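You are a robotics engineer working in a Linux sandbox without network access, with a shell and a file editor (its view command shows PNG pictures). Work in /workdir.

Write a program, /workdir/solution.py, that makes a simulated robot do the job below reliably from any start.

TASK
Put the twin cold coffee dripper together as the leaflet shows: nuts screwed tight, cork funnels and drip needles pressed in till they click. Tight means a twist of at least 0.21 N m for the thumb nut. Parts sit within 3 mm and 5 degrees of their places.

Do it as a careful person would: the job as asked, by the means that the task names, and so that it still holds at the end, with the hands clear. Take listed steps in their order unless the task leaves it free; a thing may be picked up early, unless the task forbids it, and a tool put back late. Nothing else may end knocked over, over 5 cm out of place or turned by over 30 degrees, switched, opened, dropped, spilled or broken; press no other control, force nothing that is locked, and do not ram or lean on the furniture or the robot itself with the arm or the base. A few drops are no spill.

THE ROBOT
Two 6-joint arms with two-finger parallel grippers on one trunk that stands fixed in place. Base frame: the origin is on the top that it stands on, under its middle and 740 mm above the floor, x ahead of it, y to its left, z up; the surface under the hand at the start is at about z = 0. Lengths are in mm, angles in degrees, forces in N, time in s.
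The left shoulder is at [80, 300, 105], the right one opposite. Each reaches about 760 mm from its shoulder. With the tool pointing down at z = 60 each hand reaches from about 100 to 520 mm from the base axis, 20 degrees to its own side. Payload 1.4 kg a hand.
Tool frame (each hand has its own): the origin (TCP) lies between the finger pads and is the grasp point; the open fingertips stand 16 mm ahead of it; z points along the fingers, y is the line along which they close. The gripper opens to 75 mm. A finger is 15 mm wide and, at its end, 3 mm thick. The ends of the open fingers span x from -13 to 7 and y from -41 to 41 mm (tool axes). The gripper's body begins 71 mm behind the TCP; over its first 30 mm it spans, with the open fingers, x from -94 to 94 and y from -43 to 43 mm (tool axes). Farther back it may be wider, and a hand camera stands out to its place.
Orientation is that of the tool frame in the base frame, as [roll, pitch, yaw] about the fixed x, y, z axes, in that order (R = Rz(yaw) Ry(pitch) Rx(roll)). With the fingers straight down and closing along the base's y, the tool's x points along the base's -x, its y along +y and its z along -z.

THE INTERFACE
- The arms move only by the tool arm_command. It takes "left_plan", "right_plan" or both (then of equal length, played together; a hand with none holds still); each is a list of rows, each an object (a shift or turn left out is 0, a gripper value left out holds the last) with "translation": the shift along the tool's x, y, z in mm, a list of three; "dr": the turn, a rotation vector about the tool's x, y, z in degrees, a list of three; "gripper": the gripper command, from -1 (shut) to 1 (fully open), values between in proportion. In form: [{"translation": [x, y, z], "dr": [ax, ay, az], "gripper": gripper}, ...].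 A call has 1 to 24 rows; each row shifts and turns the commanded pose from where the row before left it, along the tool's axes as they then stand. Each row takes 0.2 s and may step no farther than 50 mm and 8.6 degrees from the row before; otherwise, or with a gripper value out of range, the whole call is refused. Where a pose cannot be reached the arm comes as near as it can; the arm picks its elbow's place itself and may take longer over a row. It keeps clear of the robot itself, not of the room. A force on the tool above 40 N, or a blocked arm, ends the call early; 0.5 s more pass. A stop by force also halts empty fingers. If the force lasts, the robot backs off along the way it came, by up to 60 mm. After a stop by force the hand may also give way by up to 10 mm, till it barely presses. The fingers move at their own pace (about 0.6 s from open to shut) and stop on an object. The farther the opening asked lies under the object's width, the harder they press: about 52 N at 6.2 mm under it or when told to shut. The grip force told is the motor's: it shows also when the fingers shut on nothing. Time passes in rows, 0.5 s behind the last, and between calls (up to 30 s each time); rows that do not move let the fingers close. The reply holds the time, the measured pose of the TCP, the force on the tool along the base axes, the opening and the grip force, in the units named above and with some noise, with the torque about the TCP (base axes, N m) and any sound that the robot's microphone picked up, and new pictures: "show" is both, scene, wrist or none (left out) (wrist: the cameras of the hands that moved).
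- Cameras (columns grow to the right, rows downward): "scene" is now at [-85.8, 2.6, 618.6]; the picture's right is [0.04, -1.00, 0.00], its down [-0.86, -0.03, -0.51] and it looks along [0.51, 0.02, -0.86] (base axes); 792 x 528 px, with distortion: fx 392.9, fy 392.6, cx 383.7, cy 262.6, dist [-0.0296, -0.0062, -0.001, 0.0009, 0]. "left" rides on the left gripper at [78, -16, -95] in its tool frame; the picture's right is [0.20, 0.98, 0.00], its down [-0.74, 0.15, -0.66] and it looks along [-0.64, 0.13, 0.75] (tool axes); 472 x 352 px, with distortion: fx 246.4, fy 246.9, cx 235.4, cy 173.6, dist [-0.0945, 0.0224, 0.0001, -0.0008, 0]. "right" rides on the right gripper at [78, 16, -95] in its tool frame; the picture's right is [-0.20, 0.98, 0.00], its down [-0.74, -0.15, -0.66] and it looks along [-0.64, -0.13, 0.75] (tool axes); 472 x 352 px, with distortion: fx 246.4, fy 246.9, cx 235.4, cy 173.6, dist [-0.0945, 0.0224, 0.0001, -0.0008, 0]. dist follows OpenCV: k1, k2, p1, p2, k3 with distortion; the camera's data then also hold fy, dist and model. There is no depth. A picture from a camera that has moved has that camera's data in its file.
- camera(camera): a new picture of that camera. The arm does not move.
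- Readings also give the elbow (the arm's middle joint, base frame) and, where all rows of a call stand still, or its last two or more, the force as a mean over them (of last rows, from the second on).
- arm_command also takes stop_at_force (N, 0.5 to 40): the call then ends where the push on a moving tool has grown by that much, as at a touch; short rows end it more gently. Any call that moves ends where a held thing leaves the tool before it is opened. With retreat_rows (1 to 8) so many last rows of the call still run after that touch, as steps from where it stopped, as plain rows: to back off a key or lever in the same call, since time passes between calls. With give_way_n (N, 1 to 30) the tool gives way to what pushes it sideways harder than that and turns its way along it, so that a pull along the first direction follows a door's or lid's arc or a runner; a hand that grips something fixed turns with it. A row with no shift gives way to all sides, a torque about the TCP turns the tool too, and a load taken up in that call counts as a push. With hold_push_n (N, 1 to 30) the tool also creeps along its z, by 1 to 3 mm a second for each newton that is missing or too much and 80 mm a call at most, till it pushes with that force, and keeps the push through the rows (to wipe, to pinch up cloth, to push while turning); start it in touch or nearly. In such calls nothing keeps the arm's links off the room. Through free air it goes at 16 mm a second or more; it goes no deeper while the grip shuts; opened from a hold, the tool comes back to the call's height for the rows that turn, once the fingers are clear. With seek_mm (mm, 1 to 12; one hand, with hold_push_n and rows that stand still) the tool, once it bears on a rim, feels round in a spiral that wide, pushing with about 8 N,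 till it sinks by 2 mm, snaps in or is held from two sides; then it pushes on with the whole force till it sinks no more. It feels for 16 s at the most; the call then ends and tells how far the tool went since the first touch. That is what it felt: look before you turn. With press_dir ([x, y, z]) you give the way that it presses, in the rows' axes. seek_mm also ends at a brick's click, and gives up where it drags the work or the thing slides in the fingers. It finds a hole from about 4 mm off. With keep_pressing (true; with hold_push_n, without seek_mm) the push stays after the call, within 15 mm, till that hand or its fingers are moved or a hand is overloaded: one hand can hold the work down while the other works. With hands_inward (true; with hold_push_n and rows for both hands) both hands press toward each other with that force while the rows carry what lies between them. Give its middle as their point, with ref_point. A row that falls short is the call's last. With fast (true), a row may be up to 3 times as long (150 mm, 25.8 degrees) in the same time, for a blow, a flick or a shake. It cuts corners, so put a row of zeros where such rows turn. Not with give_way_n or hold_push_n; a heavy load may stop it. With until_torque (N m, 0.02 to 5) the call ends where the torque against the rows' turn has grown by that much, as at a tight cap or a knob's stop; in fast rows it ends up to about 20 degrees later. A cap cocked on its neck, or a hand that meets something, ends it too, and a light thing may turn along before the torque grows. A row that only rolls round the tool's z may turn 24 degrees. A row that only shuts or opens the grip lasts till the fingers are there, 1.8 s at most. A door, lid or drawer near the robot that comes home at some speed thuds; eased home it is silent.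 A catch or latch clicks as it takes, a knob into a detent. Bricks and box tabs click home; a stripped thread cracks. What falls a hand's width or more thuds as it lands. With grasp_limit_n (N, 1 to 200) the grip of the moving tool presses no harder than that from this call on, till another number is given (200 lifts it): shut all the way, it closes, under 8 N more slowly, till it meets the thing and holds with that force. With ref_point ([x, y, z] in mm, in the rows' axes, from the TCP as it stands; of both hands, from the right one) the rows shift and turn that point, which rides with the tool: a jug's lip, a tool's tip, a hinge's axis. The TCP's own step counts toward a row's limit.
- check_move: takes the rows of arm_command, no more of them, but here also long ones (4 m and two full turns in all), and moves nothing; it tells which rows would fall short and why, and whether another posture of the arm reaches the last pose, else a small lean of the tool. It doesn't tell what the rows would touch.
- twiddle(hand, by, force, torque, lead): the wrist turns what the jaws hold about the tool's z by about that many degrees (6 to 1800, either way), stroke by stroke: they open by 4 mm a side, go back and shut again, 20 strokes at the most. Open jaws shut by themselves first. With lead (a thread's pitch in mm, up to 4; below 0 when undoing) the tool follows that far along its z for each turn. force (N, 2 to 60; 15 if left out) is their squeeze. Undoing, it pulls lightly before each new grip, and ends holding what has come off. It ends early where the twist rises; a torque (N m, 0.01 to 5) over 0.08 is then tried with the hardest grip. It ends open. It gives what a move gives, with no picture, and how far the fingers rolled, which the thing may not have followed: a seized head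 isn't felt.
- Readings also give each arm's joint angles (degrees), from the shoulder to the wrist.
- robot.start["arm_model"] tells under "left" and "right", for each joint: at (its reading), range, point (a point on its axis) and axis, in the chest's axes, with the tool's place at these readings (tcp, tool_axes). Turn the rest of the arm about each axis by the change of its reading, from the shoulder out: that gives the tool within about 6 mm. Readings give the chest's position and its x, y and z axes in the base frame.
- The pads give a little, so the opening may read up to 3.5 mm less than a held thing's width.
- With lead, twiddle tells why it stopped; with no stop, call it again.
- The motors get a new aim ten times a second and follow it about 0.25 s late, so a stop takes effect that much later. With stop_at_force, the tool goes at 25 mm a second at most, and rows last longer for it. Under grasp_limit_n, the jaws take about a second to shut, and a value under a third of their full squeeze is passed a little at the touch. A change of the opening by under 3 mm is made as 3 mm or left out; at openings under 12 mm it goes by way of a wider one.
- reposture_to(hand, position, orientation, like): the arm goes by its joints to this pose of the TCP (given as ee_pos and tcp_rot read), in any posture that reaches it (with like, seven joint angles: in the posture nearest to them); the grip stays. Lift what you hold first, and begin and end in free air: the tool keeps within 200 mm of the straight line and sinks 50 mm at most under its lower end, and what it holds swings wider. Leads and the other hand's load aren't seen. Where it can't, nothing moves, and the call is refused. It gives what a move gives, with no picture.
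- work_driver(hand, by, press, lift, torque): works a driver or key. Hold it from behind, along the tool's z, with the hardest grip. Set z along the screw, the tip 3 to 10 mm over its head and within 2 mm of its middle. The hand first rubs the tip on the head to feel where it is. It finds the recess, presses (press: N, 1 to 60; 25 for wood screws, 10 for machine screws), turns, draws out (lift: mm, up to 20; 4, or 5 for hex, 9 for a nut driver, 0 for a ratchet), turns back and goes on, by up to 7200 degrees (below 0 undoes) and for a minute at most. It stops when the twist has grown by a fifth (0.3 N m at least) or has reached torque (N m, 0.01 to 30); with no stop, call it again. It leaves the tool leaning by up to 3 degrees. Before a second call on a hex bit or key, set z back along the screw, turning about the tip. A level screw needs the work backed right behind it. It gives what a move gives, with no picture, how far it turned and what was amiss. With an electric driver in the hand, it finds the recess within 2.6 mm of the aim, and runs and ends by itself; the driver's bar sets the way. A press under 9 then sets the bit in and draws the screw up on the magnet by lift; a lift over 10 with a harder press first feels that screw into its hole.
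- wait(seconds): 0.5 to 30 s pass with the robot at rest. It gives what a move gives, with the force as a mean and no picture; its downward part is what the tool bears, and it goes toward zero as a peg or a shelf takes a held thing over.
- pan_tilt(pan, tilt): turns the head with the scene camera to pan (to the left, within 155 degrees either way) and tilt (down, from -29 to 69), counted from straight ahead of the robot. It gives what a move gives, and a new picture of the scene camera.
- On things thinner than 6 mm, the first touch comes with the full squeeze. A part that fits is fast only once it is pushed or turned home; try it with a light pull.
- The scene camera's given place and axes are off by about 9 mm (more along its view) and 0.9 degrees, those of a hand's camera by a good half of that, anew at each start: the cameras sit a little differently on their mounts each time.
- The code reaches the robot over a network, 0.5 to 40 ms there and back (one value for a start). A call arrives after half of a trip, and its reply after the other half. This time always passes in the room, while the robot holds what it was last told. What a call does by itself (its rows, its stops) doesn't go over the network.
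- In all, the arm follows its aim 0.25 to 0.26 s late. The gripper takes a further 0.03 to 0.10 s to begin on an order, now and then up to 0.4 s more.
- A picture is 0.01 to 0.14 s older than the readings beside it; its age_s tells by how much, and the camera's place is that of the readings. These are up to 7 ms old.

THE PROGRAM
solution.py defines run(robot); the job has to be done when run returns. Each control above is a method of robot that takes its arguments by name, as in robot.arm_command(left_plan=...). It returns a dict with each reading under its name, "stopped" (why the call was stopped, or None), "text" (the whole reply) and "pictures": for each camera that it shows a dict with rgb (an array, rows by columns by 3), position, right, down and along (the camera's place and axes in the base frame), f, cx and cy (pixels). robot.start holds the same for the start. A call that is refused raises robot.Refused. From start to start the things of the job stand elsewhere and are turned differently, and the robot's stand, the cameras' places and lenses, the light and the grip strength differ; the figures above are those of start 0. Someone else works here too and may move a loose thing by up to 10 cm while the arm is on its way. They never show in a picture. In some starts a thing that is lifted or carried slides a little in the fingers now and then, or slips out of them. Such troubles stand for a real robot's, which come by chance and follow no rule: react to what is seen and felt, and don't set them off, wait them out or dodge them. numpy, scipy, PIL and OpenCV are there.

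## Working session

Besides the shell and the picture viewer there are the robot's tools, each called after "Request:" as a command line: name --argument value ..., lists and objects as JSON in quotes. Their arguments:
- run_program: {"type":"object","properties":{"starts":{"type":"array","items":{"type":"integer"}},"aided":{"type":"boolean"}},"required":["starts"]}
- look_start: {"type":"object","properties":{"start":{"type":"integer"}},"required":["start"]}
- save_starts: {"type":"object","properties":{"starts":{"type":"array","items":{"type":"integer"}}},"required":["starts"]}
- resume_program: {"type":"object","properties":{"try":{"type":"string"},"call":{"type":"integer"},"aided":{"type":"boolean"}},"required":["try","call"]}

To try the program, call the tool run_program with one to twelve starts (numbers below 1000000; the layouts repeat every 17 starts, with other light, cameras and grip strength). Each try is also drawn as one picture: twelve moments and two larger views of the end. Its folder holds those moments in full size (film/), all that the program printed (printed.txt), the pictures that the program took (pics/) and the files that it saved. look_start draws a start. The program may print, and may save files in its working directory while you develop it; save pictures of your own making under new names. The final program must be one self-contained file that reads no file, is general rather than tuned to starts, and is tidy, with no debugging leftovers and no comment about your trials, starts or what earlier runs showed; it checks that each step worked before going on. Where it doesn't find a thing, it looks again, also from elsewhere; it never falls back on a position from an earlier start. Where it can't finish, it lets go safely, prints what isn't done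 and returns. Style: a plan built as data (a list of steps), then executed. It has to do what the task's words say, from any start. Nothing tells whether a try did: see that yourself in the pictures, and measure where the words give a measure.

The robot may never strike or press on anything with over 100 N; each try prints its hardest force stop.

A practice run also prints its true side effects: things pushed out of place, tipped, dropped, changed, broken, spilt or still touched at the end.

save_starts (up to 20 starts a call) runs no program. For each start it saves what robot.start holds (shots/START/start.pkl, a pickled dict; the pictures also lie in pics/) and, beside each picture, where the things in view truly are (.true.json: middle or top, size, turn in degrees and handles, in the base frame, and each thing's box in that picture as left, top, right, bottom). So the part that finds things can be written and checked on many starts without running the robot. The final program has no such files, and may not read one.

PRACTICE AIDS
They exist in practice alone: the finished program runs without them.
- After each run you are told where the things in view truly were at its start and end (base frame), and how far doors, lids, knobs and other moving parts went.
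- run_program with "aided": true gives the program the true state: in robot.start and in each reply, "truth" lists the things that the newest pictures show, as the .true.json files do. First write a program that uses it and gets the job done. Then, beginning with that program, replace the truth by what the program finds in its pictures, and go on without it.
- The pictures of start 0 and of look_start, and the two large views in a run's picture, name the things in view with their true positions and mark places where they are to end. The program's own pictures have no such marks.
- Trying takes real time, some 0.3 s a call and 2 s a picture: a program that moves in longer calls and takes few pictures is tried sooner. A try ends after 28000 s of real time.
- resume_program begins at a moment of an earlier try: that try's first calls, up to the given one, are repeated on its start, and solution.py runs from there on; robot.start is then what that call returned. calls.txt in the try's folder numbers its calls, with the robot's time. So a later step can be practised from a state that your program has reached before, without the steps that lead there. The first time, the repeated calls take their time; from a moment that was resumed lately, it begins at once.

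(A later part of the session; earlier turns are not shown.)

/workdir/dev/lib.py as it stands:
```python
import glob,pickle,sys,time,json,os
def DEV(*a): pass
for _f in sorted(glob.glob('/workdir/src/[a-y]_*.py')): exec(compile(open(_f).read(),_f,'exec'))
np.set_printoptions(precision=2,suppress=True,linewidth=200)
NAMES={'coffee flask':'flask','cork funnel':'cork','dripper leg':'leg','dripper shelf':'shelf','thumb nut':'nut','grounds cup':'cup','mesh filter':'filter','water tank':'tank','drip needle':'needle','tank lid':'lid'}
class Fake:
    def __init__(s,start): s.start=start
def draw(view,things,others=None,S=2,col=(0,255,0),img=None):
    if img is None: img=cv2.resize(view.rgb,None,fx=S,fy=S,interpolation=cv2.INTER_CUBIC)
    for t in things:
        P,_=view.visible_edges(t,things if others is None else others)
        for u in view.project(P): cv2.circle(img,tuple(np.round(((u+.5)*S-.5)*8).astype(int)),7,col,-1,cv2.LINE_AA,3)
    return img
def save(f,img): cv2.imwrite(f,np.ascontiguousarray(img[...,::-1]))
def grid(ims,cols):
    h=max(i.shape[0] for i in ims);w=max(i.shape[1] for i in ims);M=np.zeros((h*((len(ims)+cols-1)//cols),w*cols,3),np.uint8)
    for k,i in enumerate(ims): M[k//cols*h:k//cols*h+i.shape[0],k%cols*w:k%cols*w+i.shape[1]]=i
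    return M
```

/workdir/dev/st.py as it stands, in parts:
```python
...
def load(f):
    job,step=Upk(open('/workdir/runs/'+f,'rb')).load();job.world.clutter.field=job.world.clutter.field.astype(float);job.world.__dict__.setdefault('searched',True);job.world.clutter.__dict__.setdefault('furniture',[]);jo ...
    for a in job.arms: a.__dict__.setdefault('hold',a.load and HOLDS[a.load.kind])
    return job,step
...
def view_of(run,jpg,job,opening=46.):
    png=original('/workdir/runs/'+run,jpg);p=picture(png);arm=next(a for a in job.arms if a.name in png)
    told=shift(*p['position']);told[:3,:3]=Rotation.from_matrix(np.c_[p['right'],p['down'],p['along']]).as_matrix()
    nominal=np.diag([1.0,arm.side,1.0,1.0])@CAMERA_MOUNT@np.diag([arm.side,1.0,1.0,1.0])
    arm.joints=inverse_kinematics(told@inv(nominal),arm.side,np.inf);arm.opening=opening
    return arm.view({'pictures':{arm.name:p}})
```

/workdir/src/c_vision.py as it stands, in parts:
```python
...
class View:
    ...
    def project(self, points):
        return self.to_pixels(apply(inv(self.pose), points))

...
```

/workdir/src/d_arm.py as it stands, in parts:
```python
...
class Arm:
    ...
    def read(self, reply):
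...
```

View /tmp/m.jpg

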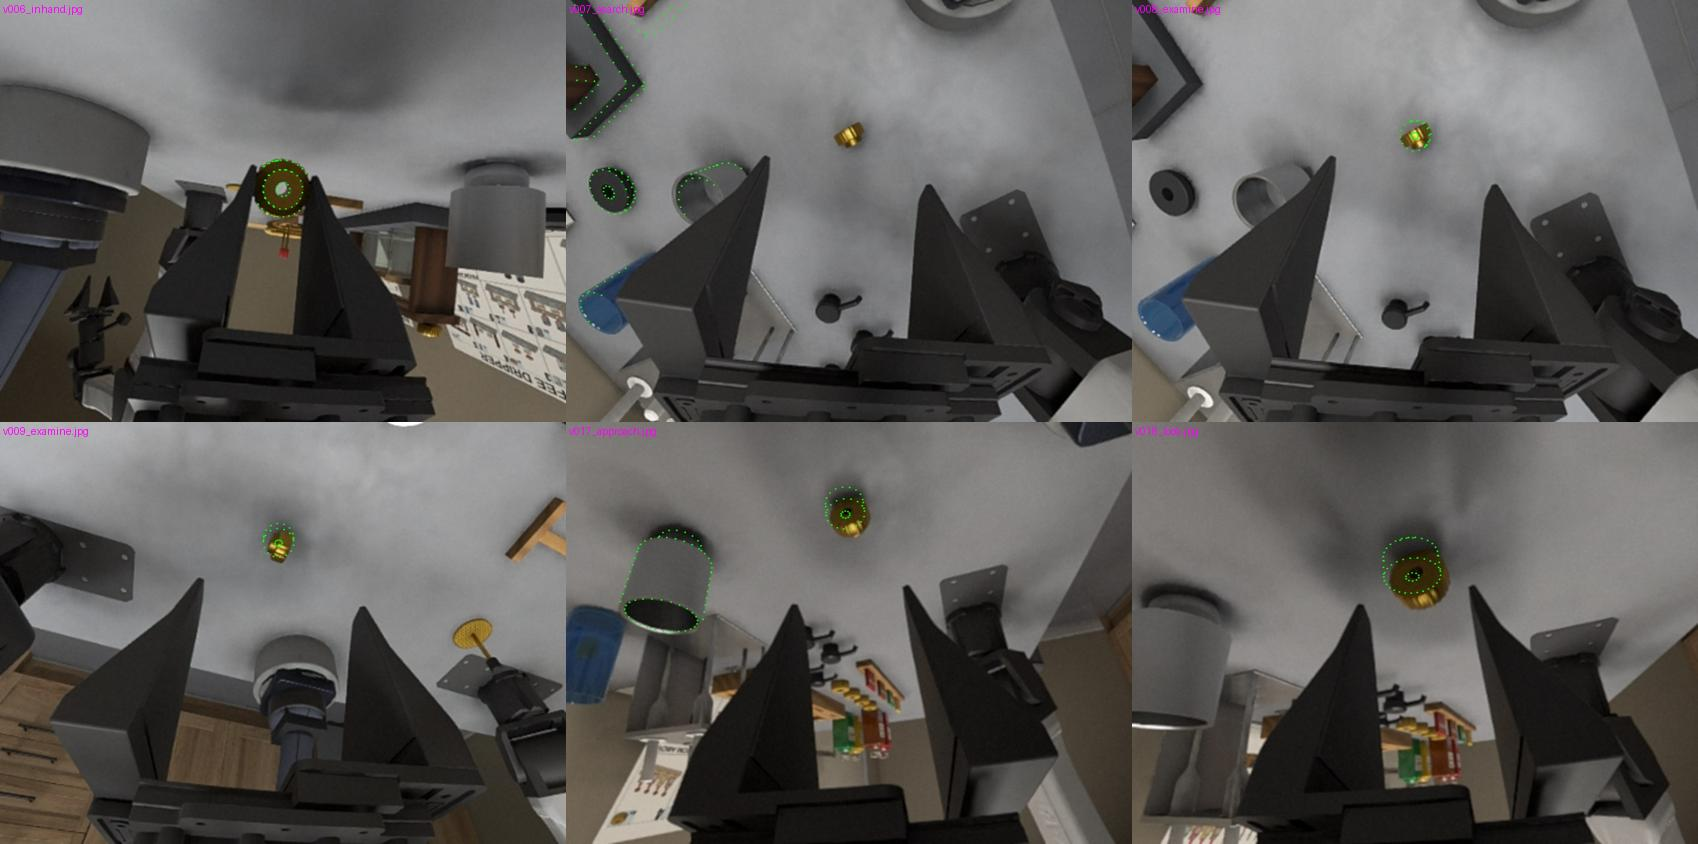

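```bash
cd /workdir && cat src/c_vision.py; sed -n 1,135p src/b_shapes.py
```

```text
# ---------------------------------------------------------------------------
# Pictures, and fitting the edges of known shapes to them
# ---------------------------------------------------------------------------
class View:
    """One picture with the pose of the camera that took it, and what carried that camera."""

    def __init__(self, picture, carrier=None):
        self.rgb, self.carrier = picture["rgb"], carrier
        self.pose = shift(*picture["position"])
        self.pose[:3, :3] = Rotation.from_matrix(np.c_[picture["right"], picture["down"], picture["along"]]).as_matrix()
        self.reading = self.pose  # what the carrier needs to tell where its camera was
        self.focal = np.array([picture["f"], picture.get("fy", picture["f"])])
        self.centre = np.array([picture["cx"], picture["cy"]])
        self.distortion = np.asarray(picture.get("dist", np.zeros(5)), float)
        self.masked = np.zeros(self.rgb.shape[:2], np.uint8)
        self.screen = np.zeros(4)  # a plane in the camera's frame, in front of which nothing is masked
        image = cv2.GaussianBlur(self.rgb.astype(np.float32), (0, 0), 0.6)
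        self.take_edges(image, 10 / np.sqrt(cv2.GaussianBlur(image, (0, 0), 1.5) + 8))

    def take_edges(self, image, gain):
        """The gain evens out the picture's grain between light and shade."""
        self.gradient, self.gain = [cv2.Sobel(image, -1, dx, 1 - dx) / 8 for dx in (1, 0)], gain
        gx, gy = (gradient * gain for gradient in self.gradient)
        tensor = np.dstack([(gx * gx - gy * gy).mean(2), (2 * gx * gy).mean(2)])
        self.grain = tensor / (norm(tensor, axis=2, keepdims=True) + 4)  # edge directions, by twice their angle

    def suited_to(self, kind):
        """This view, or for a glass vessel one whose edges are mostly those of its tint."""
        if not SHAPES[kind].clear:
            return self
        levels, view = 20 * np.sqrt(self.rgb.astype(np.float32) + 8), copy(self)
        light = cv2.GaussianBlur(levels.mean(2), (0, 0), 0.6)
        if kind == "flask":
            green = cv2.GaussianBlur(levels @ np.float32([-0.5, 1, -0.5]), (0, 0), 1.0)
            image = np.dstack([8 * cv2.GaussianBlur(np.clip(green - np.median(green), -4, 7), (0, 0), 1.2), 0.5 * light])
        else:
            image = np.dstack([cv2.GaussianBlur(levels @ np.float32([-1, 0, 1]), (0, 0), 0.8), 0.3 * light])
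        view.take_edges(image, np.ones_like(image))
        return view

    @property
    def eye(self):
        return self.pose[:3, 3]

    def steepness(self, point):
        return (self.eye - point)[2] / norm(self.eye - point)

    def to_pixels(self, local):
        flat = local[..., :2] / np.maximum(local[..., 2:], 1e-3)
        x, y = flat[..., 0], flat[..., 1]
        r2 = np.minimum(x * x + y * y, 3)
        k1, k2, p1, p2 = self.distortion[:4]
        gain = 1 + r2 * (k1 + r2 * k2)
        bent = [x * gain + 2 * p1 * x * y + p2 * (r2 + 2 * x * x), y * gain + p1 * (r2 + 2 * y * y) + 2 * p2 * x * y]
        return np.stack(bent, -1) * self.focal + self.centre

    def project(self, points):
        return self.to_pixels(apply(inv(self.pose), points))

    def on_level(self, pixels, z):
        """Where the rays through the pixels meet a level plane; NaN where they do not."""
        matrix = np.array([[self.focal[0], 0, self.centre[0]], [0, self.focal[1], self.centre[1]], [0, 0, 1]])
        flat = cv2.undistortPoints(np.asarray(pixels, float).reshape(-1, 1, 2), matrix, self.distortion)[:, 0]
        rays = np.c_[flat, np.ones(len(flat))] @ self.pose[:3, :3].T
        return self.eye + rays * ((z - self.eye[2]) / np.where(rays[:, 2] < -0.1, rays[:, 2], np.nan))[:, None]

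    def pixel_grid(self, step):
        rows, columns = self.masked.shape
        return np.stack(np.meshgrid(np.arange(4, columns - 4, step), np.arange(4, rows - 4, step)), -1).reshape(-1, 2)

    def colours(self, things):
        """Lightness, red over green and green over blue as logarithms, counted from the table's own colour."""
        red, green, blue = cv2.split(np.log(cv2.GaussianBlur(self.rgb.astype(np.float32), (0, 0), 0.8) + 6))
        colours = np.dstack([(red + green + blue) / 3, red - green, green - blue])
        spots = self.on_level(self.pixel_grid(12), 0)
        spots = spots[on_table(spots)]
        spots = spots[self.unhidden(spots, things)]
        seen = sample(colours, self.project(spots)) if len(spots) > 20 else colours[::12, ::12].reshape(-1, 3)
        greyest = seen[np.argsort(norm(seen[:, 1:], axis=1))[:int(0.7 * len(seen))]]
        return colours - np.median(seen[norm(seen[:, 1:] - np.median(greyest[:, 1:], 0), axis=1) < 0.08], 0)

    def spots(self, points):
        """The pixels of points, and which of them fall within the picture and not on a masked part of it."""
        local = apply(inv(self.pose), points)
        pixels = self.to_pixels(local)
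        inside = (local[..., 2] > 20) & ((pixels > 3) & (pixels < np.array(self.rgb.shape[1::-1]) - 4)).all(-1)
        index = np.where(inside[..., None], pixels + 0.5, 0).astype(int)
        return pixels, inside & ((self.masked[index[..., 1], index[..., 0]] == 0) | (local @ self.screen[:3] + self.screen[3] > 0))

    def shows(self, points):
        return self.spots(points)[1]

    def unhidden(self, points, things):
        keep = self.shows(points)
        for thing in things:
            if keep.any() and thing.near_sight(points[keep], self.eye):
                keep[keep] = ~thing.hides(points[keep], self.eye)
        return keep

    def mask_balls(self, balls):
        local = apply(inv(self.pose), balls[:, :3])
        around = np.array([[np.cos(a), np.sin(a), 0] for a in np.arange(0, 2 * np.pi, 0.5)])
        for centre, radius in zip(local, balls[:, 3]):
            if centre[2] > radius + 20:
                facing = Rotation.align_vectors(centre[None], UP[None])[0].apply(around)
                self.mask_hull(apply(self.pose, centre + radius * facing), 1)

    def mask_hull(self, points, margin):
        hull = cv2.convexHull(np.clip(self.project(points), -2e4, 2e4).round().astype(np.int32))
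        cv2.fillConvexPoly(self.masked, hull, 1)
        cv2.polylines(self.masked, [hull], True, 1, 2 * margin + 1)

    def normals(self, points, directions):
        along = self.project(points + 0.2 * directions) - self.project(points)
        return along[..., ::-1] * [1, -1] / np.maximum(norm(along, axis=-1, keepdims=True), 1e-9)

    def contrast(self, pixels, normals, steps):
        """Strength of the edge across the normals at some steps along them, less what runs the other way."""
        pixels, normals = pixels[:, None], normals[:, None]
        gx, gy = (sample(image, pixels + normals * steps[:, None]) * sample(self.gain, pixels) for image in self.gradient)
        nx, ny = normals[..., :1], normals[..., 1:]
        across, along = (np.sqrt((g * g).mean(-1)) for g in (gx * nx + gy * ny, gx * ny - gy * nx))
        return across - 0.5 * along

    def edges(self, thing, pixel_spacing=3.0):
        return thing.edges(self.eye, np.clip(pixel_spacing * norm(thing.foot - self.eye) / self.focal[0], 1.0, 12.0))

    def visible_edges(self, thing, others, pixel_spacing=3.0):
        points, directions = self.edges(thing, pixel_spacing)
        keep = self.unhidden(points, [other for other in others if other is not thing])
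        return points[keep], directions[keep]

    def nearest_edges(self, points, normals, reach):
        """Offsets in pixels from the points to the nearest strong edges, and their strengths."""
        steps = np.arange(-reach - 0.5, reach + 0.6, 0.5)
        profile = self.contrast(self.project(points), normals, steps)
        peaks = (profile[:, 1:-1] >= profile[:, :-2]) & (profile[:, 1:-1] > profile[:, 2:])
        merit = peaks * np.minimum(profile[:, 1:-1], 12) * np.exp(-((steps[1:-1] / reach) ** 2))
        best, rows = merit.argmax(1) + 1, np.arange(len(points))
        before, top, after = (profile[rows, best + k] for k in (-1, 0, 1))
        offsets = steps[best] + 0.25 * (before - after) / np.minimum(before - 2 * top + after, -1e-6)
        return np.clip(offsets, -reach, reach), np.where(merit.max(1) > 0, top, 0)

    def evidence(self, points, directions, reach):
        """Normal equations for a small motion of the points in the camera's frame."""
        if not len(points):
            return np.zeros((6, 6)), np.zeros(6)
        normals = self.normals(points, directions)
        offsets, strengths = self.nearest_edges(points, normals, reach)
        local = apply(inv(self.pose), points)
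        pixels = self.to_pixels(local)
        slope = np.stack([((self.to_pixels(local + 0.01 * axis) - pixels) * normals).sum(1) / 0.01 for axis in np.eye(3)], 1)
        jacobian = np.c_[slope, np.radians(np.cross(local, slope))]
        weights = np.clip(strengths - FAINT_EDGE, 0, 3) / 3 / (1 + (offsets / max(0.4, reach / 3)) ** 2)
        return jacobian.T @ (jacobian * weights[:, None]), jacobian.T @ (weights * offsets)

    def agreement(self, thing, others, reach=1.0):
        """Share of the thing's visible edges that the picture bears out, and how many there are."""
        points, directions = self.visible_edges(thing, others)
        if not len(points):
            return 0.0, 0
        offsets, strengths = self.nearest_edges(points, self.normals(points, directions), reach + 1)
        return float(np.mean((np.abs(offsets) < reach) & (strengths > 2 * FAINT_EDGE))), len(points)

    def alignment(self, points, normals, grain=None):
        """From -1 to 1, how well the picture's edges run across the normals at each of a stack of point sets."""
        pixels, shown = self.spots(points)
        return shown * (sample(self.grain if grain is None else grain, pixels) * doubled(normals)).sum(-1)

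    def bears_out(self, thing, others):
        """From 0 to 1, how well a thing's edges match those of the picture in place and direction."""
        points, directions = self.visible_edges(thing, others)
        if not len(points):
            return 0.0
        return max(0.0, self.alignment(points, self.normals(points, directions)).mean()) * np.sqrt(self.agreement(thing, others)[0])

    def tinting(self, thing, others):
        """From -1 to 1, along how much of a glass vessel's edges its tint grows towards its middle."""
        points, directions = self.visible_edges(thing, others)
        pixels, normals = self.project(points), self.normals(points, directions)
        inward = (normals * np.sign(((self.project(thing.middle) - pixels) * normals).sum(1, keepdims=True)))[:, None]
        across = pixels[:, None] + inward * np.arange(-3.0, 4.0)[:, None]
        slopes = np.stack([sample(gradient, across)[..., 0] for gradient in self.gradient], -1)
        return np.tanh((slopes * inward).sum((1, 2)) / 8).sum() / max(len(points), 0.7 * len(self.edges(thing)[0]))

    def support(self, thing, others):
        """How many more points of a thing's edges the picture speaks for than against, allowing them a pixel's play."""
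        points, directions = self.visible_edges(thing, others)
        normals, pixels = self.normals(points, directions), self.project(points)
        best = np.max([(sample(self.grain, pixels + step * normals) * doubled(normals)).sum(-1) for step in (-1.2, 0, 1.2)], 0)
        return (np.clip(1.3 * best, -0.3, 1) - 0.4).sum()

    def rate(self, points, directions, frame, steps, blur):
        """How well edge points lie on the blurred edges of the picture after each of some steps for nudge() in a frame."""
        grain = cv2.GaussianBlur(self.grain * ((self.masked == 0) | (blur < 1.2))[..., None], (0, 0), blur)
        normals, local, rates = self.normals(points, directions), apply(inv(frame), points), []
        for some in np.array_split(steps, len(steps) // 200 + 1):
            turns = frame[:3, :3] @ Rotation.from_rotvec(some[:, 3:], degrees=True).as_matrix()
            moved = local @ turns.transpose(0, 2, 1) + apply(frame, some[:, :3])[:, None]
            rates.append(self.alignment(moved, normals, grain).sum(1))
        return np.concatenate(rates)


FAINT_EDGE = 0.7


def doubled(normals):
    return np.c_[normals[:, 0] ** 2 - normals[:, 1] ** 2, 2 * normals[:, 0] * normals[:, 1]]


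def on_table(points):
    """Which points are over the part of the table that the arms can reach."""
    with np.errstate(invalid="ignore"):
        return (points[..., 0] > -70) & (points[..., 0] < 780) & (np.abs(points[..., 1]) < 820)


def sample(image, pixels):
    flat = np.ascontiguousarray(pixels, np.float32).reshape(-1, 2)
    padded = np.resize(flat, (len(flat) // 1024 + 1, 1024, 2))
    values = cv2.remap(image, padded, None, cv2.INTER_LINEAR, borderMode=cv2.BORDER_REPLICATE)
    return values.reshape(padded.shape[0] * 1024, -1)[:len(flat)].reshape(pixels.shape[:-1] + image.shape[2:])


def adjust(pairs, others, assign, spread, reaches, start=None):
    """Fit parameters so that things lie on their edges in the pictures.

    pairs lists (view, thing); assign(values) sets the poses of both from the parameters,
    whose prior is zero with the given spread. Returns their values.
    """
    spread = np.asarray(spread, float)
    values = np.zeros(len(spread)) if start is None else np.array(start, float)

    def relative(trial):
        assign(trial)
        return inv([view.pose for view, thing in pairs]) @ [thing.pose for view, thing in pairs]

    for reach in reaches:
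        back = inv(relative(values))
        motions = np.array([relative(values + 1e-3 * unit) @ back for unit in np.eye(len(values))])
        spin = np.degrees(motions[..., [2, 0, 1], [1, 2, 0]] - motions[..., [1, 2, 0], [2, 0, 1]]) / 2
        slopes = np.concatenate([motions[..., :3, 3], spin], -1) / 1e-3
        assign(values)
        matrix, vector = np.diag(spread ** -2), -values * spread ** -2
        for k, (view, thing) in enumerate(pairs):
            information, pull = view.evidence(*view.visible_edges(thing, others), reach)
            matrix += slopes[:, k] @ information @ slopes[:, k].T
            vector += slopes[:, k] @ pull
        values = values + np.linalg.solve(matrix, vector)
    assign(values)
    return values


def best_step(views, things, others, frame, spread):
    """Search, from blurred to sharp, for the nudge() in a frame that puts the things' edges on those of the pictures."""
    edges = [np.vstack([np.hstack(view.visible_edges(thing, others, 5)) for thing in things]) for view in views]
    edges = [lines[::len(lines) // 350 + 1] for lines in edges]
    random, count = np.random.default_rng(0), min(2500, 12 ** np.count_nonzero(spread))
    steps = random.normal(size=(count, 6)) * spread
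    for blur in (5, 4, 3, 2, 1.5, 1):
        rates = sum(view.rate(lines[:, :3], lines[:, 3:], frame, steps, blur) for view, lines in zip(views, edges))
        best = steps[np.argsort(-rates)[:10 + count // 100]]
        scatter = random.normal(size=(count // 4 + 30, len(best))) @ (best - best.mean(0)) * 0.6 / np.sqrt(len(best))
        jitter = random.normal(size=scatter.shape) * spread * 0.02 * blur
        steps = np.vstack([best, best[random.integers(len(best), size=len(scatter))] + scatter + jitter])
    return best[0] * (rates.max() > 0)


def align(views, things, others, frame, spread, reaches=(3, 2, 1.5, 1.5), search=False):
    """Move things together onto their edges. The spread is that of shifts and turns in a frame; the step made there is returned."""
    poses, spread = [thing.pose for thing in things], np.asarray(spread, float)

    def assign(step):
        for thing, pose in zip(things, poses):
            thing.pose = frame @ nudge(step) @ inv(frame) @ pose

    start = best_step(views, things, others, frame, spread) if search else None
    return adjust([(view, thing) for view in views for thing in things], others, assign, np.maximum(spread, 1e-3), reaches, start)


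# ---------------------------------------------------------------------------
# The shapes of the kit, each in its own frame with z = 0 at its foot
# ---------------------------------------------------------------------------
@dataclass(frozen=True)
class Round:
    """An upright cylinder or tube; a ring where bottom and top are equal."""
    radius: float
    bottom: float
    top: float
    bore: float = 0.0
    y: float = 0.0

    def lines(self, eye, spacing):
        thin = self.bore and self.radius - self.bore < spacing  # the rim shows as one edge
        lines = []
        for radius, z in {(self.radius, self.bottom), (0 if thin else self.radius, self.top), (self.bore, self.top)}:
            if radius:
                a = np.linspace(0, 2 * np.pi, max(10, int(2 * np.pi * radius / spacing)), endpoint=False)
                lines.append(np.c_[radius * np.cos(a), self.y + radius * np.sin(a), 0 * a + z, -np.sin(a), np.cos(a), 0 * a])
        towards = np.arctan2(eye[1] - self.y, eye[0])
        half = np.arccos(min(1.0, self.radius / max(1e-6, np.hypot(eye[0], eye[1] - self.y))))
        for a in (towards - half, towards + half):
            x, y = self.radius * np.cos(a), self.y + self.radius * np.sin(a)
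            lines.append(segment((x, y, self.bottom), (x, y, self.top), spacing))
        return lines

    def crossing(self, start, way, inset):
        """Where along start + t * way a ray is within the outline seen from above."""
        flat = start[:, :2] - [0, self.y]
        a, b = (way[:, :2] ** 2).sum(1), (flat * way[:, :2]).sum(1)
        root = np.sqrt(np.maximum(b * b - a * ((flat ** 2).sum(1) - (self.radius - inset) ** 2), 0))
        return (-b - root) / a, (-b + root) / a

    def side_distance(self, points):
        radial = np.hypot(points[..., 0], points[..., 1] - self.y)
        return np.maximum(radial - self.radius, self.bore - radial) if self.bore else radial - self.radius


@dataclass(frozen=True)
class Block:
    """A box given by its half lengths; a rectangle where bottom and top are equal."""
    half_x: float
    half_y: float
    bottom: float
    top: float
    y: float = 0.0

    def lines(self, eye, spacing):
        corners = [(i * self.half_x, self.y + j * self.half_y) for i, j in ((1, 1), (-1, 1), (-1, -1), (1, -1))]
        lines = []
        for a, b in zip(corners, corners[1:] + corners[:1]):
            lines += [segment((*a, z), (*b, z), spacing) for z in {self.bottom, self.top}]
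            lines.append(segment((*a, self.bottom), (*a, self.top), spacing))
        return lines

    def crossing(self, start, way, inset):
        flat, half = start[:, :2] - [0, self.y], np.array([self.half_x, self.half_y]) - inset
        a, b = (-half - flat) / way[:, :2], (half - flat) / way[:, :2]
        return np.minimum(a, b).max(1), np.maximum(a, b).min(1)

    def side_distance(self, points):
        return corner_distance(np.abs(points[..., 0]) - self.half_x, np.abs(points[..., 1] - self.y) - self.half_y)


def segment(start, end, spacing):
    """Points along a straight edge, each followed by the edge's direction."""
    start, way = np.asarray(start, float), np.subtract(end, start)
    count = int(norm(way) / spacing)
    points = start + way * ((np.arange(count) + 0.5) / max(count, 1))[:, None]
    return np.c_[points, np.tile(way / max(norm(way), 1e-9), (count, 1))]


def corner_distance(a, b):
    return np.hypot(np.maximum(a, 0), np.maximum(b, 0)) + np.minimum(np.maximum(a, b), 0)


def both(shape):
    return [shape, replace(shape, y=-shape.y)]


class Shape:
    """Solids, and marks that only show as edges, also through a clear wall; surface points outline it for keeping clear."""

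    def __init__(self, solids, marks=(), clear=False):
        self.solids, self.marks, self.clear = solids, marks, clear
        self.height = max(solid.top for solid in solids)
        eyes = [np.array([x, y, 0.0]) for x, y in ((1e4, 0), (0, 1e4))]
        points = np.vstack([line[:, :3] for solid in solids for eye in eyes for line in solid.lines(eye, 12)])
        self.surface = points[np.unique(np.round(points / 8), axis=0, return_index=True)[1]]
        self.round = all(isinstance(solid, Round) for solid in solids)
        self.extent = norm(points, axis=1).max() + 12


STATION, POST = 50.0, 115.0  # distances of a flask and of a leg from the middle of the base
SHAPES = {
    "base": Shape([Block(55, 145, 0, 24)], both(Round(28.5, 24, 24, y=STATION)) + both(Block(28.5, 8.5, 24, 24, y=POST))),
    "leg rack": Shape([Block(37, 75, 0, 18)]),
    "needle rack": Shape([Block(15, 45, 0, 24)]),
    "shelf rest": Shape([Block(34, 112, 0, 12)]),
    "pump stand": Shape([Block(56, 56, 0, 138), Block(37, 37, 138, 184)]),
    "flask": Shape([Round(27, 0, 72)], clear=True),
    "cork": Shape([Round(28, 7.6, 16), Round(23, 0, 7.6)]),
    "leg": Shape([Block(27.6, 7.8, 0, 117.5), Round(2.8, 118, 144)]),
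    "shelf": Shape([Block(29, 132, 0, 10)], both(Round(20, 10, 10, y=STATION)) + both(Round(4, 10, 10, y=POST))),
    "nut": Shape([Round(13.3, 4, 16), Round(9, 0, 4)], [Round(3.1, 16, 16), Round(3.1, 0, 0)]),
    "cup": Shape([Round(27, 18, 68, 23.6), Round(16.2, 0, 18)]),
    "filter": Shape([Round(23, 1, 2.6), Round(2.3, 3, 46), Round(6, 46.5, 60)]),
    "tank": Shape([Round(27.7, 7, 95), Round(22.5, 0, 7)], clear=True),
    "needle": Shape([Round(6, 68, 88), Round(3, 0, 68), Round(8, 16, 19)]),
    "lid": Shape([Round(28, 7.5, 16, 8), Round(23.6, 0, 7.5, 8)]),
}
CLOSE_UP_SHAPES = {"flask": Shape([Round(26.7, 3.2, 73.2, 23.7)], [Round(23.5, 10.1, 10.1)], clear=True)}


@dataclass(eq=False)
class Thing:
    kind: str
    pose: np.ndarray
    shape: Shape = None

    def __post_init__(self):
        self.shape = self.shape or SHAPES[self.kind]

    @property
    def foot(self):
        return self.pose[:3, 3]

    @property
    def middle(self):
        return apply(self.pose, UP * self.shape.height / 2)

    @property
    def upright(self):
```

```bash
cd /workdir && cat src/f_survey.py; cat dev/st.py; ls runs/063_start74/pics | head -20
```

```text
# ---------------------------------------------------------------------------
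# What stands where
# ---------------------------------------------------------------------------
# Things that lie ready in a fixed arrangement: the height at which each stands, and what it holds.
FIXTURES = {
    "base": (0, []),
    "shelf": (12, []),
    "leg rack": (0, [("leg", shift(0, side * 50, 4)) for side in (1, -1)]),
    "needle rack": (0, [("needle", shift(0, side * 28, 8)) for side in (1, -1)]),
}
LOOSE_KINDS = ("tank", "cork", "filter", "lid", "flask", "cup", "nut")  # these stand on the bare table
FLAT_KINDS = (*FIXTURES, "shelf rest")
SURE = {"cup": 0.46, "flask": 0.31, "leg": 0.46, "tank": 0.42}  # credit from which a find counts, where it is less than usual
VIEW_WOBBLE = [0.6, 0.6, 0.6, 0.12, 0.12, 0.12]  # how far one view may be from what its carrier tells


def sure(kind):
    return SURE.get(kind, 0.58)


def vacant(places, things, gap):
    """Which places on the table are at least so far from the things."""
    free = np.ones(len(places), bool)
    for thing in things:
        free &= thing.distance(places * [1, 1, 0] + UP * (thing.foot[2] + 0.6 * thing.shape.height)) > gap
    return free


def fit_together(views, things, carriers, reaches, move_things=True):
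    """Fit the errors of the cameras' carriers, and the places of the things, to all the views at once."""
    poses = [thing.pose for thing in things]
    freedoms = [[15, 15] + [2] * (not thing.shape.round) for thing in things] if move_things else []
    spreads = [carrier.ERROR_SPREAD for carrier in carriers] + [VIEW_WOBBLE] * len(views) + freedoms
    ends = np.cumsum([len(spread) for spread in spreads])
    last = [None] * len(spreads)

    def assign(values):
        parts = np.split(values, ends[:-1])
        changed = [not np.array_equal(part, old) for part, old in zip(parts, last)]
        last[:] = parts
        for carrier, errors in zip(carriers, parts):
            carrier.errors = errors
        for k, view in enumerate(views, len(carriers)):
            if changed[k] or any(changed[:len(carriers)]):
                view.pose = view.carrier.camera(view.reading) @ nudge(parts[k])
        for k, (thing, pose, _) in enumerate(zip(things, poses, freedoms), len(carriers) + len(views)):
            if changed[k]:
                thing.pose = pose @ standing(*parts[k][:2], 0, *parts[k][2:])

    start = np.zeros(ends[-1])
    start[:ends[len(carriers) - 1]] = np.concatenate([carrier.errors for carrier in carriers])
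    pairs = [(view, thing) for view in views for thing in things if len(view.visible_edges(thing, things)[0]) > 10]
    if pairs:
        adjust(pairs, things, assign, np.concatenate(spreads), reaches, start)


def overall_agreement(view, things, others):
    """The share of all the things' edges that a view bears out."""
    shares, counts = np.transpose([view.agreement(thing, others) for thing in things])
    return shares @ counts / max(counts.sum(), 150)


def locate_camera(view, things, target, spread):
    """Correct the pose of a view by the things that it shows, which lie around a target."""
    poses = [thing.pose for thing in things]
    frame = shift(*target - view.eye) @ view.pose
    step = align([view], things, things, frame, spread, (5, 4, 3, 2), search=True)
    for thing, pose in zip(things, poses):
        thing.pose = pose
    view.pose = inv(frame @ nudge(step) @ inv(frame)) @ view.pose


def calibrate(arm, views):
    """Set an arm's errors so that they explain where its camera was found to be."""
    def misfit(errors):
        arm.errors = errors
        offs = [difference(view.pose, arm.camera(view.reading), view.eye + 300 * view.pose[:3, 2]) for view in views]
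        return np.r_[(np.array(offs) / [2, 2, 2, 0.5, 0.5, 0.5]).ravel(), errors / arm.ERROR_SPREAD]

    arm.errors = least_squares(misfit, arm.errors, max_nfev=8).x


def bare_table(view, things):
    """Which pixels show nothing but the table, and which tell nothing because something known is in front."""
    light, red, blue = cv2.split(cv2.GaussianBlur(view.colours(things), (0, 0), 1.5))
    odd = (np.abs(red) > 0.04) | (np.abs(blue) > 0.05) | (blue - red > 0.04) | (light < -0.7) | (light > 0.4)
    odd |= norm(cv2.GaussianBlur(view.grain, (0, 0), 1.0), axis=2) > 0.5
    known = copy(view)
    known.masked = view.masked.copy()
    for thing in things + ROBOT_BODY[1:]:
        known.mask_hull(apply(thing.pose, thing.shape.surface), 7)
    covered = known.masked > 0
    wide = cv2.morphologyEx(np.uint8(~odd | covered), cv2.MORPH_OPEN, cv2.getStructuringElement(cv2.MORPH_ELLIPSE, (15, 15)))
    return (cv2.dilate(wide * ~covered, np.ones((5, 5))) > 0) & ~covered, covered


class Clutter:
    """Whatever else stands on the table: columns on the places that are not bare, as high as they could be."""

    CELL, CORNER, COUNT = 10.0, np.array([0.0, -900.0, 0.0]), (86, 181, 46)
    TALLEST = 190.0  # in the working area; behind it the leaflets rise higher, leaning back
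    BACK, SLOPE = 510.0, 2.2

    def __init__(self, views, things, furniture):
        self.furniture = furniture  # things of a known shape that count as clutter
        points = self.CORNER + self.CELL * np.moveaxis(np.indices(self.COUNT), 0, -1)
        clear, seen = np.zeros((2, *self.COUNT), bool)
        for view in views:
            bare, covered = bare_table(view, things)
            pixels, shown = view.spots(points)
            clear |= shown & (sample(np.float32(bare), pixels) > 0.5)
            seen |= shown & (sample(np.float32(covered), pixels) < 0.5)
        x, height = points[:, :1, :1, 0], points[..., 2]
        taken = ndimage.binary_opening(seen[..., 0] & ~clear[..., 0] & (x[..., 0] > 50), np.ones((3, 3)))
        taken |= ndimage.binary_closing(taken, np.ones((1, 14))) & ~clear[..., 0] & (x[..., 0] > self.BACK)
        possible = taken[..., None] & ~clear & (height <= np.where(x > self.BACK, self.SLOPE * (x - self.BACK), self.TALLEST))
        solid = np.cumsum(possible[..., ::-1], -1)[..., ::-1] > 0
        for thing in furniture:
            solid |= thing.distance(points) < 0
        self.field = self.CELL * (ndimage.distance_transform_edt(~solid) - ndimage.distance_transform_edt(solid))

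    def near(self, points, reach):
        return points[..., 0] > 0

    def distance(self, points):
        index = np.moveaxis((points - self.CORNER) / self.CELL, -1, 0)
        return ndimage.map_coordinates(self.field, index, order=1, mode="nearest") - self.CELL / 2


class World:
    """The things on the table, as far as they have been seen."""

    def __init__(self):
        self.things = []
        self.hints = []  # (credit, thing, eye) for places that deserve a closer look
        self.lost_at = None  # where the last thing went missing
        self.searched = True  # since then
        self.lost_kinds = set()  # parts of these kinds may have landed on their heads
        self.overviews = []  # scene views from before anything was touched
        self.first_seen = []  # the things as they stood when they were found
        self.surveyed = {}  # the poses of the fixtures at the end of the survey, by kind
        self.clutter = None
        self.fitted = {}  # by kind and place

    def of_kind(self, kind):
        return [thing for thing in self.things if thing.kind == kind]

    @property
    def base(self):
        return self.of_kind("base")[0]

    def seat(self, kind, place):
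        return self.base.pose @ shift(0, place, SEATS[kind].height)

    def missing(self, kinds=LOOSE_KINDS):
        return [kind for kind in kinds if len(self.of_kind(kind)) < len(SEATS[kind].places)]

    def level_at(self, place):
        """The height of the top of whatever is under a place."""
        heights = np.arange(0, place[2], 3.0)
        column = np.c_[np.tile(place[:2], (len(heights), 1)), heights]
        return heights[np.min([thing.distance(column) for thing in self.things], 0) < 4].max(initial=0.0)

    def on_base(self, thing):
        return self.base.distance(thing.middle * [1, 1, 0] + 10 * UP) < 10

    def astray(self, thing):
        """Whether a part that is not fitted lies in the way, or does not stand straight."""
        return tilt_of(thing.pose) > 0.5 or self.on_base(thing)

    def near_base(self, places, reach=500):
        return np.abs(apply(inv(self.base.pose), places)[..., 1]) < reach

    def add(self, thing):
        self.things.append(thing)
        self.first_seen.append(thing if thing.kind in FIXTURES else copy(thing))

    def lose(self, thing):
        DEV("lost", thing.kind, thing.foot)
        self.things.remove(thing)
        self.lost_kinds.add(thing.kind)
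        self.lost_at, self.searched, self.hints = thing.middle, False, []

    def map_clutter(self):
        self.clutter = Clutter(self.overviews, self.first_seen, self.find_stand())

    def find_stand(self):
        """The wire stand of the kit to the left, which is too airy to show as clutter; in a list that is empty if it is not there."""
        frame = Thing("frame", self.base.pose @ shift(y=420), Shape([Block(53, 53, 0, 135)]))
        align(self.overviews, [frame], self.first_seen, frame.pose, [25, 25, 0, 0, 0, 2], search=True)
        DEV("stand", inv(self.base.pose)[:2] @ frame.pose[:, 3], [view.bears_out(frame, self.first_seen) for view in self.overviews])
        return [Thing("pump stand", frame.pose)] * any(view.bears_out(frame, self.first_seen) > 0.25 for view in self.overviews)

    def find_fixtures(self, view):
        """Add the fixtures that a scene view shows; tells whether all are known now."""
        colours = view.colours(self.things)
        for kind, (z, contents) in FIXTURES.items():
            if self.of_kind(kind):
                continue
            if kind == "base":
                yaws, wanted = np.arange(-45, 46, 3.0), on_table
            else:
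                yaws = yaw_of(self.base.pose) + np.arange(-24, 25, 3.0)
                wanted = lambda places: self.near_base(places) & vacant(places, self.things, 15)
            finds = find(view, colours, kind, [standing(0, 0, z, yaw) for yaw in yaws], wanted, self.things, most=3)
            DEV("fixture", kind, [(score, thing.foot) for score, thing in finds])
            if not finds or finds[0][0] < 0.5:
                return False
            fixture = finds[0][1]
            for thing in [fixture] + [Thing(name, fixture.pose @ place) for name, place in contents]:
                self.add(thing)
            fit_together([view], self.things, [view.carrier], (3, 2, 1.5))
        return True

    def find_missing(self, view):
        """Add the loose things that a view shows and that are not known yet; a faint one has to be seen from two sides."""
        colours = view.colours(self.things) if self.missing() else None
        for kind in self.missing():
            wanted = lambda places: self.near_base(places) & vacant(places, self.things + ROBOT_BODY, 12)
            for credit, thing in find(view, colours, kind, [np.eye(4)], wanted, self.things):
                if credit < 0.6 * sure(kind) or not vacant(thing.foot[None], self.things, 12)[0]:
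                    continue
                hinted = any(other.kind == kind and norm(other.foot - thing.foot) < 12 and norm(eye - view.eye) > 80 for _, other, eye in self.hints)
                if (hinted or credit > sure(kind)) and kind in self.missing():
                    DEV("found", kind, thing.foot, credit)
                    self.add(thing)
                else:
                    self.hints.append((credit / sure(kind), thing, view.eye))

    def trust_hint(self, kind):
        """As a last resort, count the likeliest of the doubtful finds as a missing part."""
        hints = [hint for hint in self.hints if hint[1].kind == kind and vacant(hint[1].middle[None], self.things, 12)[0]]
        if hints:
            self.things.append(max(hints, key=lambda hint: hint[0])[1])

    def find_fallen(self, view, kind):
        """What in a view could be a missing part, wherever and however it has come to rest, with its share of a sure credit; best first."""
        colours = view.colours(self.things)

        def free(middles):
            room = np.min([thing.distance(middles) for thing in self.things + ROBOT_BODY], 0)
            return (room > 3) & view.unhidden(middles, opaque(self.things))

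        finds = find(view, colours, kind, all_stances(kind, 0), free, self.things)
        for flat in self.things:
            top = flat.foot[2] + flat.shape.height
            if flat.kind in FLAT_KINDS and flat.distance(np.r_[self.lost_at[:2], top]) < 70:
                over = lambda middles: free(middles) & (flat.distance(middles * [1, 1, 0] + top * UP) < 3)
                finds += find(view, colours, kind, all_stances(kind, top), over, self.things, most=3)
        homes = [self.of_kind(rack)[0].pose @ place for rack in FIXTURES for held, place in FIXTURES[rack][1] if held == kind]
        for pose in homes + [self.seat(kind, place) for place in SEATS[kind].places]:
            if all(norm(pose[:3, 3] - other.foot) > 20 for other in self.of_kind(kind)):
                thing = Thing(kind, pose)
                finds.append((refit(view.suited_to(kind), likeness(colours, kind), thing, self.things) or 0.0, thing))
        finds.sort(key=lambda item: -item[0])
        DEV("fallen", kind, [(round(credit, 2), thing.middle, round(tilt_of(thing.pose))) for credit, thing in finds[:4]])
        return [(credit / sure(kind), thing) for credit, thing in finds if credit > 0.6 * sure(kind)]

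    def review(self, view, things):
        """Bring the places of things up to date with a view, and lose those that are gone; tells whether all were as known."""
        colours, as_known = view.colours(self.things), True
        for thing in things:
            trial = copy(thing)
            others = [other for other in self.things if other is not thing]
            if view.unhidden(apply(thing.pose, LOOKS[thing.kind].probes), others).mean() < 0.7:
                continue
            credit = refit(view.suited_to(thing.kind), likeness(colours, thing.kind), trial, others, spread=5)
            DEV("review", thing.kind, thing.foot, trial.foot - thing.foot, credit)
            if credit is not None and credit > 0.6 * sure(thing.kind):
                as_known &= norm(trial.foot - thing.foot) < 8
                thing.pose = trial.pose
            elif credit is not None and credit < 0.4 * sure(thing.kind):
                as_known = False
                self.lose(thing)
        return as_known

    def next_look(self, kinds, views, tried):
        """Where to look for missing things: at the best hint, or where the views show least of the table."""
        for _, thing, _ in sorted(self.hints, key=lambda hint: -hint[0]):
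            if thing.kind in kinds and vacant(thing.foot[None], self.things, 12)[0] and all(norm(place - thing.foot) > 40 for place in tried):
                return thing.foot
        places = np.array([(x, y, 10) for x in range(-30, 740, 20) for y in range(-780, 781, 20)], float)
        places = places[self.near_base(places, 420) & vacant(places, self.things + ROBOT_BODY, 20)]
        looks = sum(view.unhidden(places, self.things) * min(1, 450 / norm(view.eye - places, axis=1).min()) for view in views)
        looks = looks + sum(norm(places - place, axis=1) < 70 for place in tried)
        need = np.exp(-3.0 * looks) * np.where(self.clutter.distance(places) > -25, 1, 0.02)
        if self.lost_at is not None:
            need *= 1 + 40 * np.exp(-(norm((places - self.lost_at)[:, :2], axis=1) / 120) ** 4)
        return places[(np.exp(-norm(places[:, None] - places, axis=2) / 60) @ need).argmax()]
exec(open('/workdir/dev/inhand_data.py').read().split("if __name__")[0])
def load(f):
    job,step=Upk(open('/workdir/runs/'+f,'rb')).load();job.world.clutter.field=job.world.clutter.field.astype(float);job.world.__dict__.setdefault('searched',True);job.world.clutter.__dict__.setdefault('furniture',[]);job.__dict__.setdefault('slides',[]);job.world.__dict__.setdefault('lost_kinds',set());job.world.__dict__.setdefault('surveyed',{t.kind:t.pose for t in job.world.first_seen})
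    for a in job.arms: a.__dict__.setdefault('hold',a.load and HOLDS[a.load.kind])
    return job,step
def states(run): return sorted([f.split('runs/')[1] for f in glob.glob(f'/workdir/runs/{run}/state_*.pkl')],key=lambda f:int(f.split('_')[-1][:-4]))
RUNS=[f'039_start{k}' for k in (1,3,4,6,7)]+[f'043_start{k}' for k in (0,2,5,8,9,10,11,12,13,14,15,16)]
def view_of(run,jpg,job,opening=46.):
    png=original('/workdir/runs/'+run,jpg);p=picture(png);arm=next(a for a in job.arms if a.name in png)
    told=shift(*p['position']);told[:3,:3]=Rotation.from_matrix(np.c_[p['right'],p['down'],p['along']]).as_matrix()
    nominal=np.diag([1.0,arm.side,1.0,1.0])@CAMERA_MOUNT@np.diag([arm.side,1.0,1.0,1.0])
    arm.joints=inverse_kinematics(told@inv(nominal),arm.side,np.inf);arm.opening=opening
    return arm.view({'pictures':{arm.name:p}})
262_right.json
262_right.png
263_right.json
263_right.png
264_right.json
264_right.png
265_right.json
265_right.png
270_left.json
270_left.png
271_left.json
271_left.png
275_left.json
275_left.png
276_left.json
276_left.png
278_left.json
278_left.png
284_left.json
284_left.png
```

```bash
cd /workdir && cat dev/inhand_data.py | head -40; grep -l "truth nut.*tilt \(90\|180\|8[0-9]\|9[0-9]\) yaw" runs/*/log.txt | tr '\n' ' '; grep -H -A2 "examined nut" runs/0[3-6]*/log.txt | grep "truth nut" | cut -c1-170 | awk -F'believed' '{print $1}' | sort | uniq -c
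```

```text
exec(open('/workdir/dev/lib.py').read())
import re
class Upk(pickle.Unpickler):
    def persistent_load(s,p): return None if p[0]=='log' else globals()[p[1]] if p[0]=='cls' else SHAPES[p[1]] if p[0]=='shape' else None
def nums(s): return np.array([float(x) for x in re.findall(r'-?\d+\.?\d*(?:e-?\d+)?',s)])
def picture(png):
    p=json.load(open(png[:-4]+'.json'));p['rgb']=cv2.imread(png)[...,::-1].copy();return p
_small={}
def small(f): return cv2.resize(cv2.imread(f),(59,44),interpolation=cv2.INTER_AREA).astype(np.float32)
def original(run,jpg):
    if run not in _small: _small[run]={f:small(f) for f in sorted(glob.glob(run+'/pics/*.png')) if 'scene' not in f}
    im=small(run+'/'+jpg);d={f:np.abs(im-p).mean() for f,p in _small[run].items()};b=min(d,key=d.get)
    return b if d[b]<2.5 else None
if __name__=='__main__':
  out=[]
  for run in sorted(sum([glob.glob(f'/workdir/runs/{p}_*') for p in sys.argv[1:]],[])):
    L=open(run+'/log.txt').read().splitlines();st=sorted(glob.glob(run+'/state_*.pkl'))
    if not st: continue
    job,_=Upk(open(st[0],'rb')).load();mounts={a.name:a.mount for a in job.arms};carry=0
    for i,l in enumerate(L):
        if l.startswith('  #'):
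            n=int(l.split()[0][1:]);m=re.search(r' w=([\d.]+)',l)
            if m: w=float(m[1])
        elif l.startswith('take '):
            kind=l.split()[1];t=l.split(']')[1].split();hand=t[0];lean=float(t[2]);hold=HOLDS[kind]
        elif l.startswith('gripped'):
            slip=nums(l)[1:];g0=nudge(slip*[1,0,1,0,1,0],hold.pads)@inv(hold.grasp(lean));g=g0;k=0;carry+=1;pecked=0
        elif l.startswith('lower'): pecked+=1
        elif l.startswith('inhand'):
            v=nums(l);err=None
            if L[i+1].startswith('   truth'):
                t=nums(L[i+1]);err=t[-2],t[5],t[-1]
                if norm(t[-4:-2])>45: err=None
            jpg=[x.split()[1] for x in L[i+1:i+5] if x.startswith('   pic')];has=jpg and original(run,jpg[0]);up=g0[:3,2]
            if has:
                p=json.load(open(has[:-4]+'.json'));up=mounts[hand][:3,:3]@np.array([p['right'][2],p['down'][2],p['along'][2]])
            d=dict(has=has,run=run,n=n,hand=hand,kind=kind,lean=lean,w=w,mount=mounts[hand],g0=g0,g=g,k=k,carry=carry,up=up,pecked=pecked,
                   dz=None if err is None else err[0]+(g0-g)[:3,3]@up,tilt=None if err is None else err[1],btilt=None if err is None else err[2])
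            out.append(d);k+=1
            if any(x.startswith('SLID') for x in L[i+1:i+3]): g=shift(*hold.pads)@nudge(v[7:13])@shift(*-hold.pads)@g
runs/056_start60/log.txt runs/060_start74/log.txt runs/062_start74/log.txt runs/063_start74/log.txt       1 runs/054_start51/log.txt-   truth nut [370.0, 85.0, 144.0] [136.0, 152.0] tilt 0 yaw -112.0 | 
      5 runs/054_start51/log.txt-   truth nut [370.0, 85.0, 144.0] [136.0, 152.0] tilt 0 yaw -114.0 | 
      1 runs/060_start73/log.txt-   truth nut [489.0, 483.0, 8.0] [0.0, 16.0] tilt 0 yaw 27.0 | 
      9 runs/063_start74/log.txt-   truth nut [148.0, 76.0, 14.0] [-3.0, 31.0] tilt 90 yaw 179.0 | 
```

```bash
cd /workdir && cat > /tmp/z.py <<'E'
exec(open('/workdir/dev/st.py').read())
run='063_start74'
job,step=load(run+'/state_254.pkl')
tiles=[]
for j in ['v007_search','v009_examine','v014_examine','v015_examine','v017_approach','v018_look','v019_search','v021_examine','v028_approach','v029_look']:
    v=view_of(run,j+'.jpg',job,75.)
    u=v.project(np.array([143.,78,13])).round().astype(int)
    c=v.rgb[max(u[1]-30,0):u[1]+30,max(u[0]-30,0):u[0]+30]
    tiles.append(cv2.resize(c,(300,300),interpolation=cv2.INTER_CUBIC))
cv2.imwrite('/tmp/m.png',np.vstack([np.hstack(tiles[:5]),np.hstack(tiles[5:])])[...,::-1])
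E
python3 /tmp/z.py
```

```text
(no output)
```

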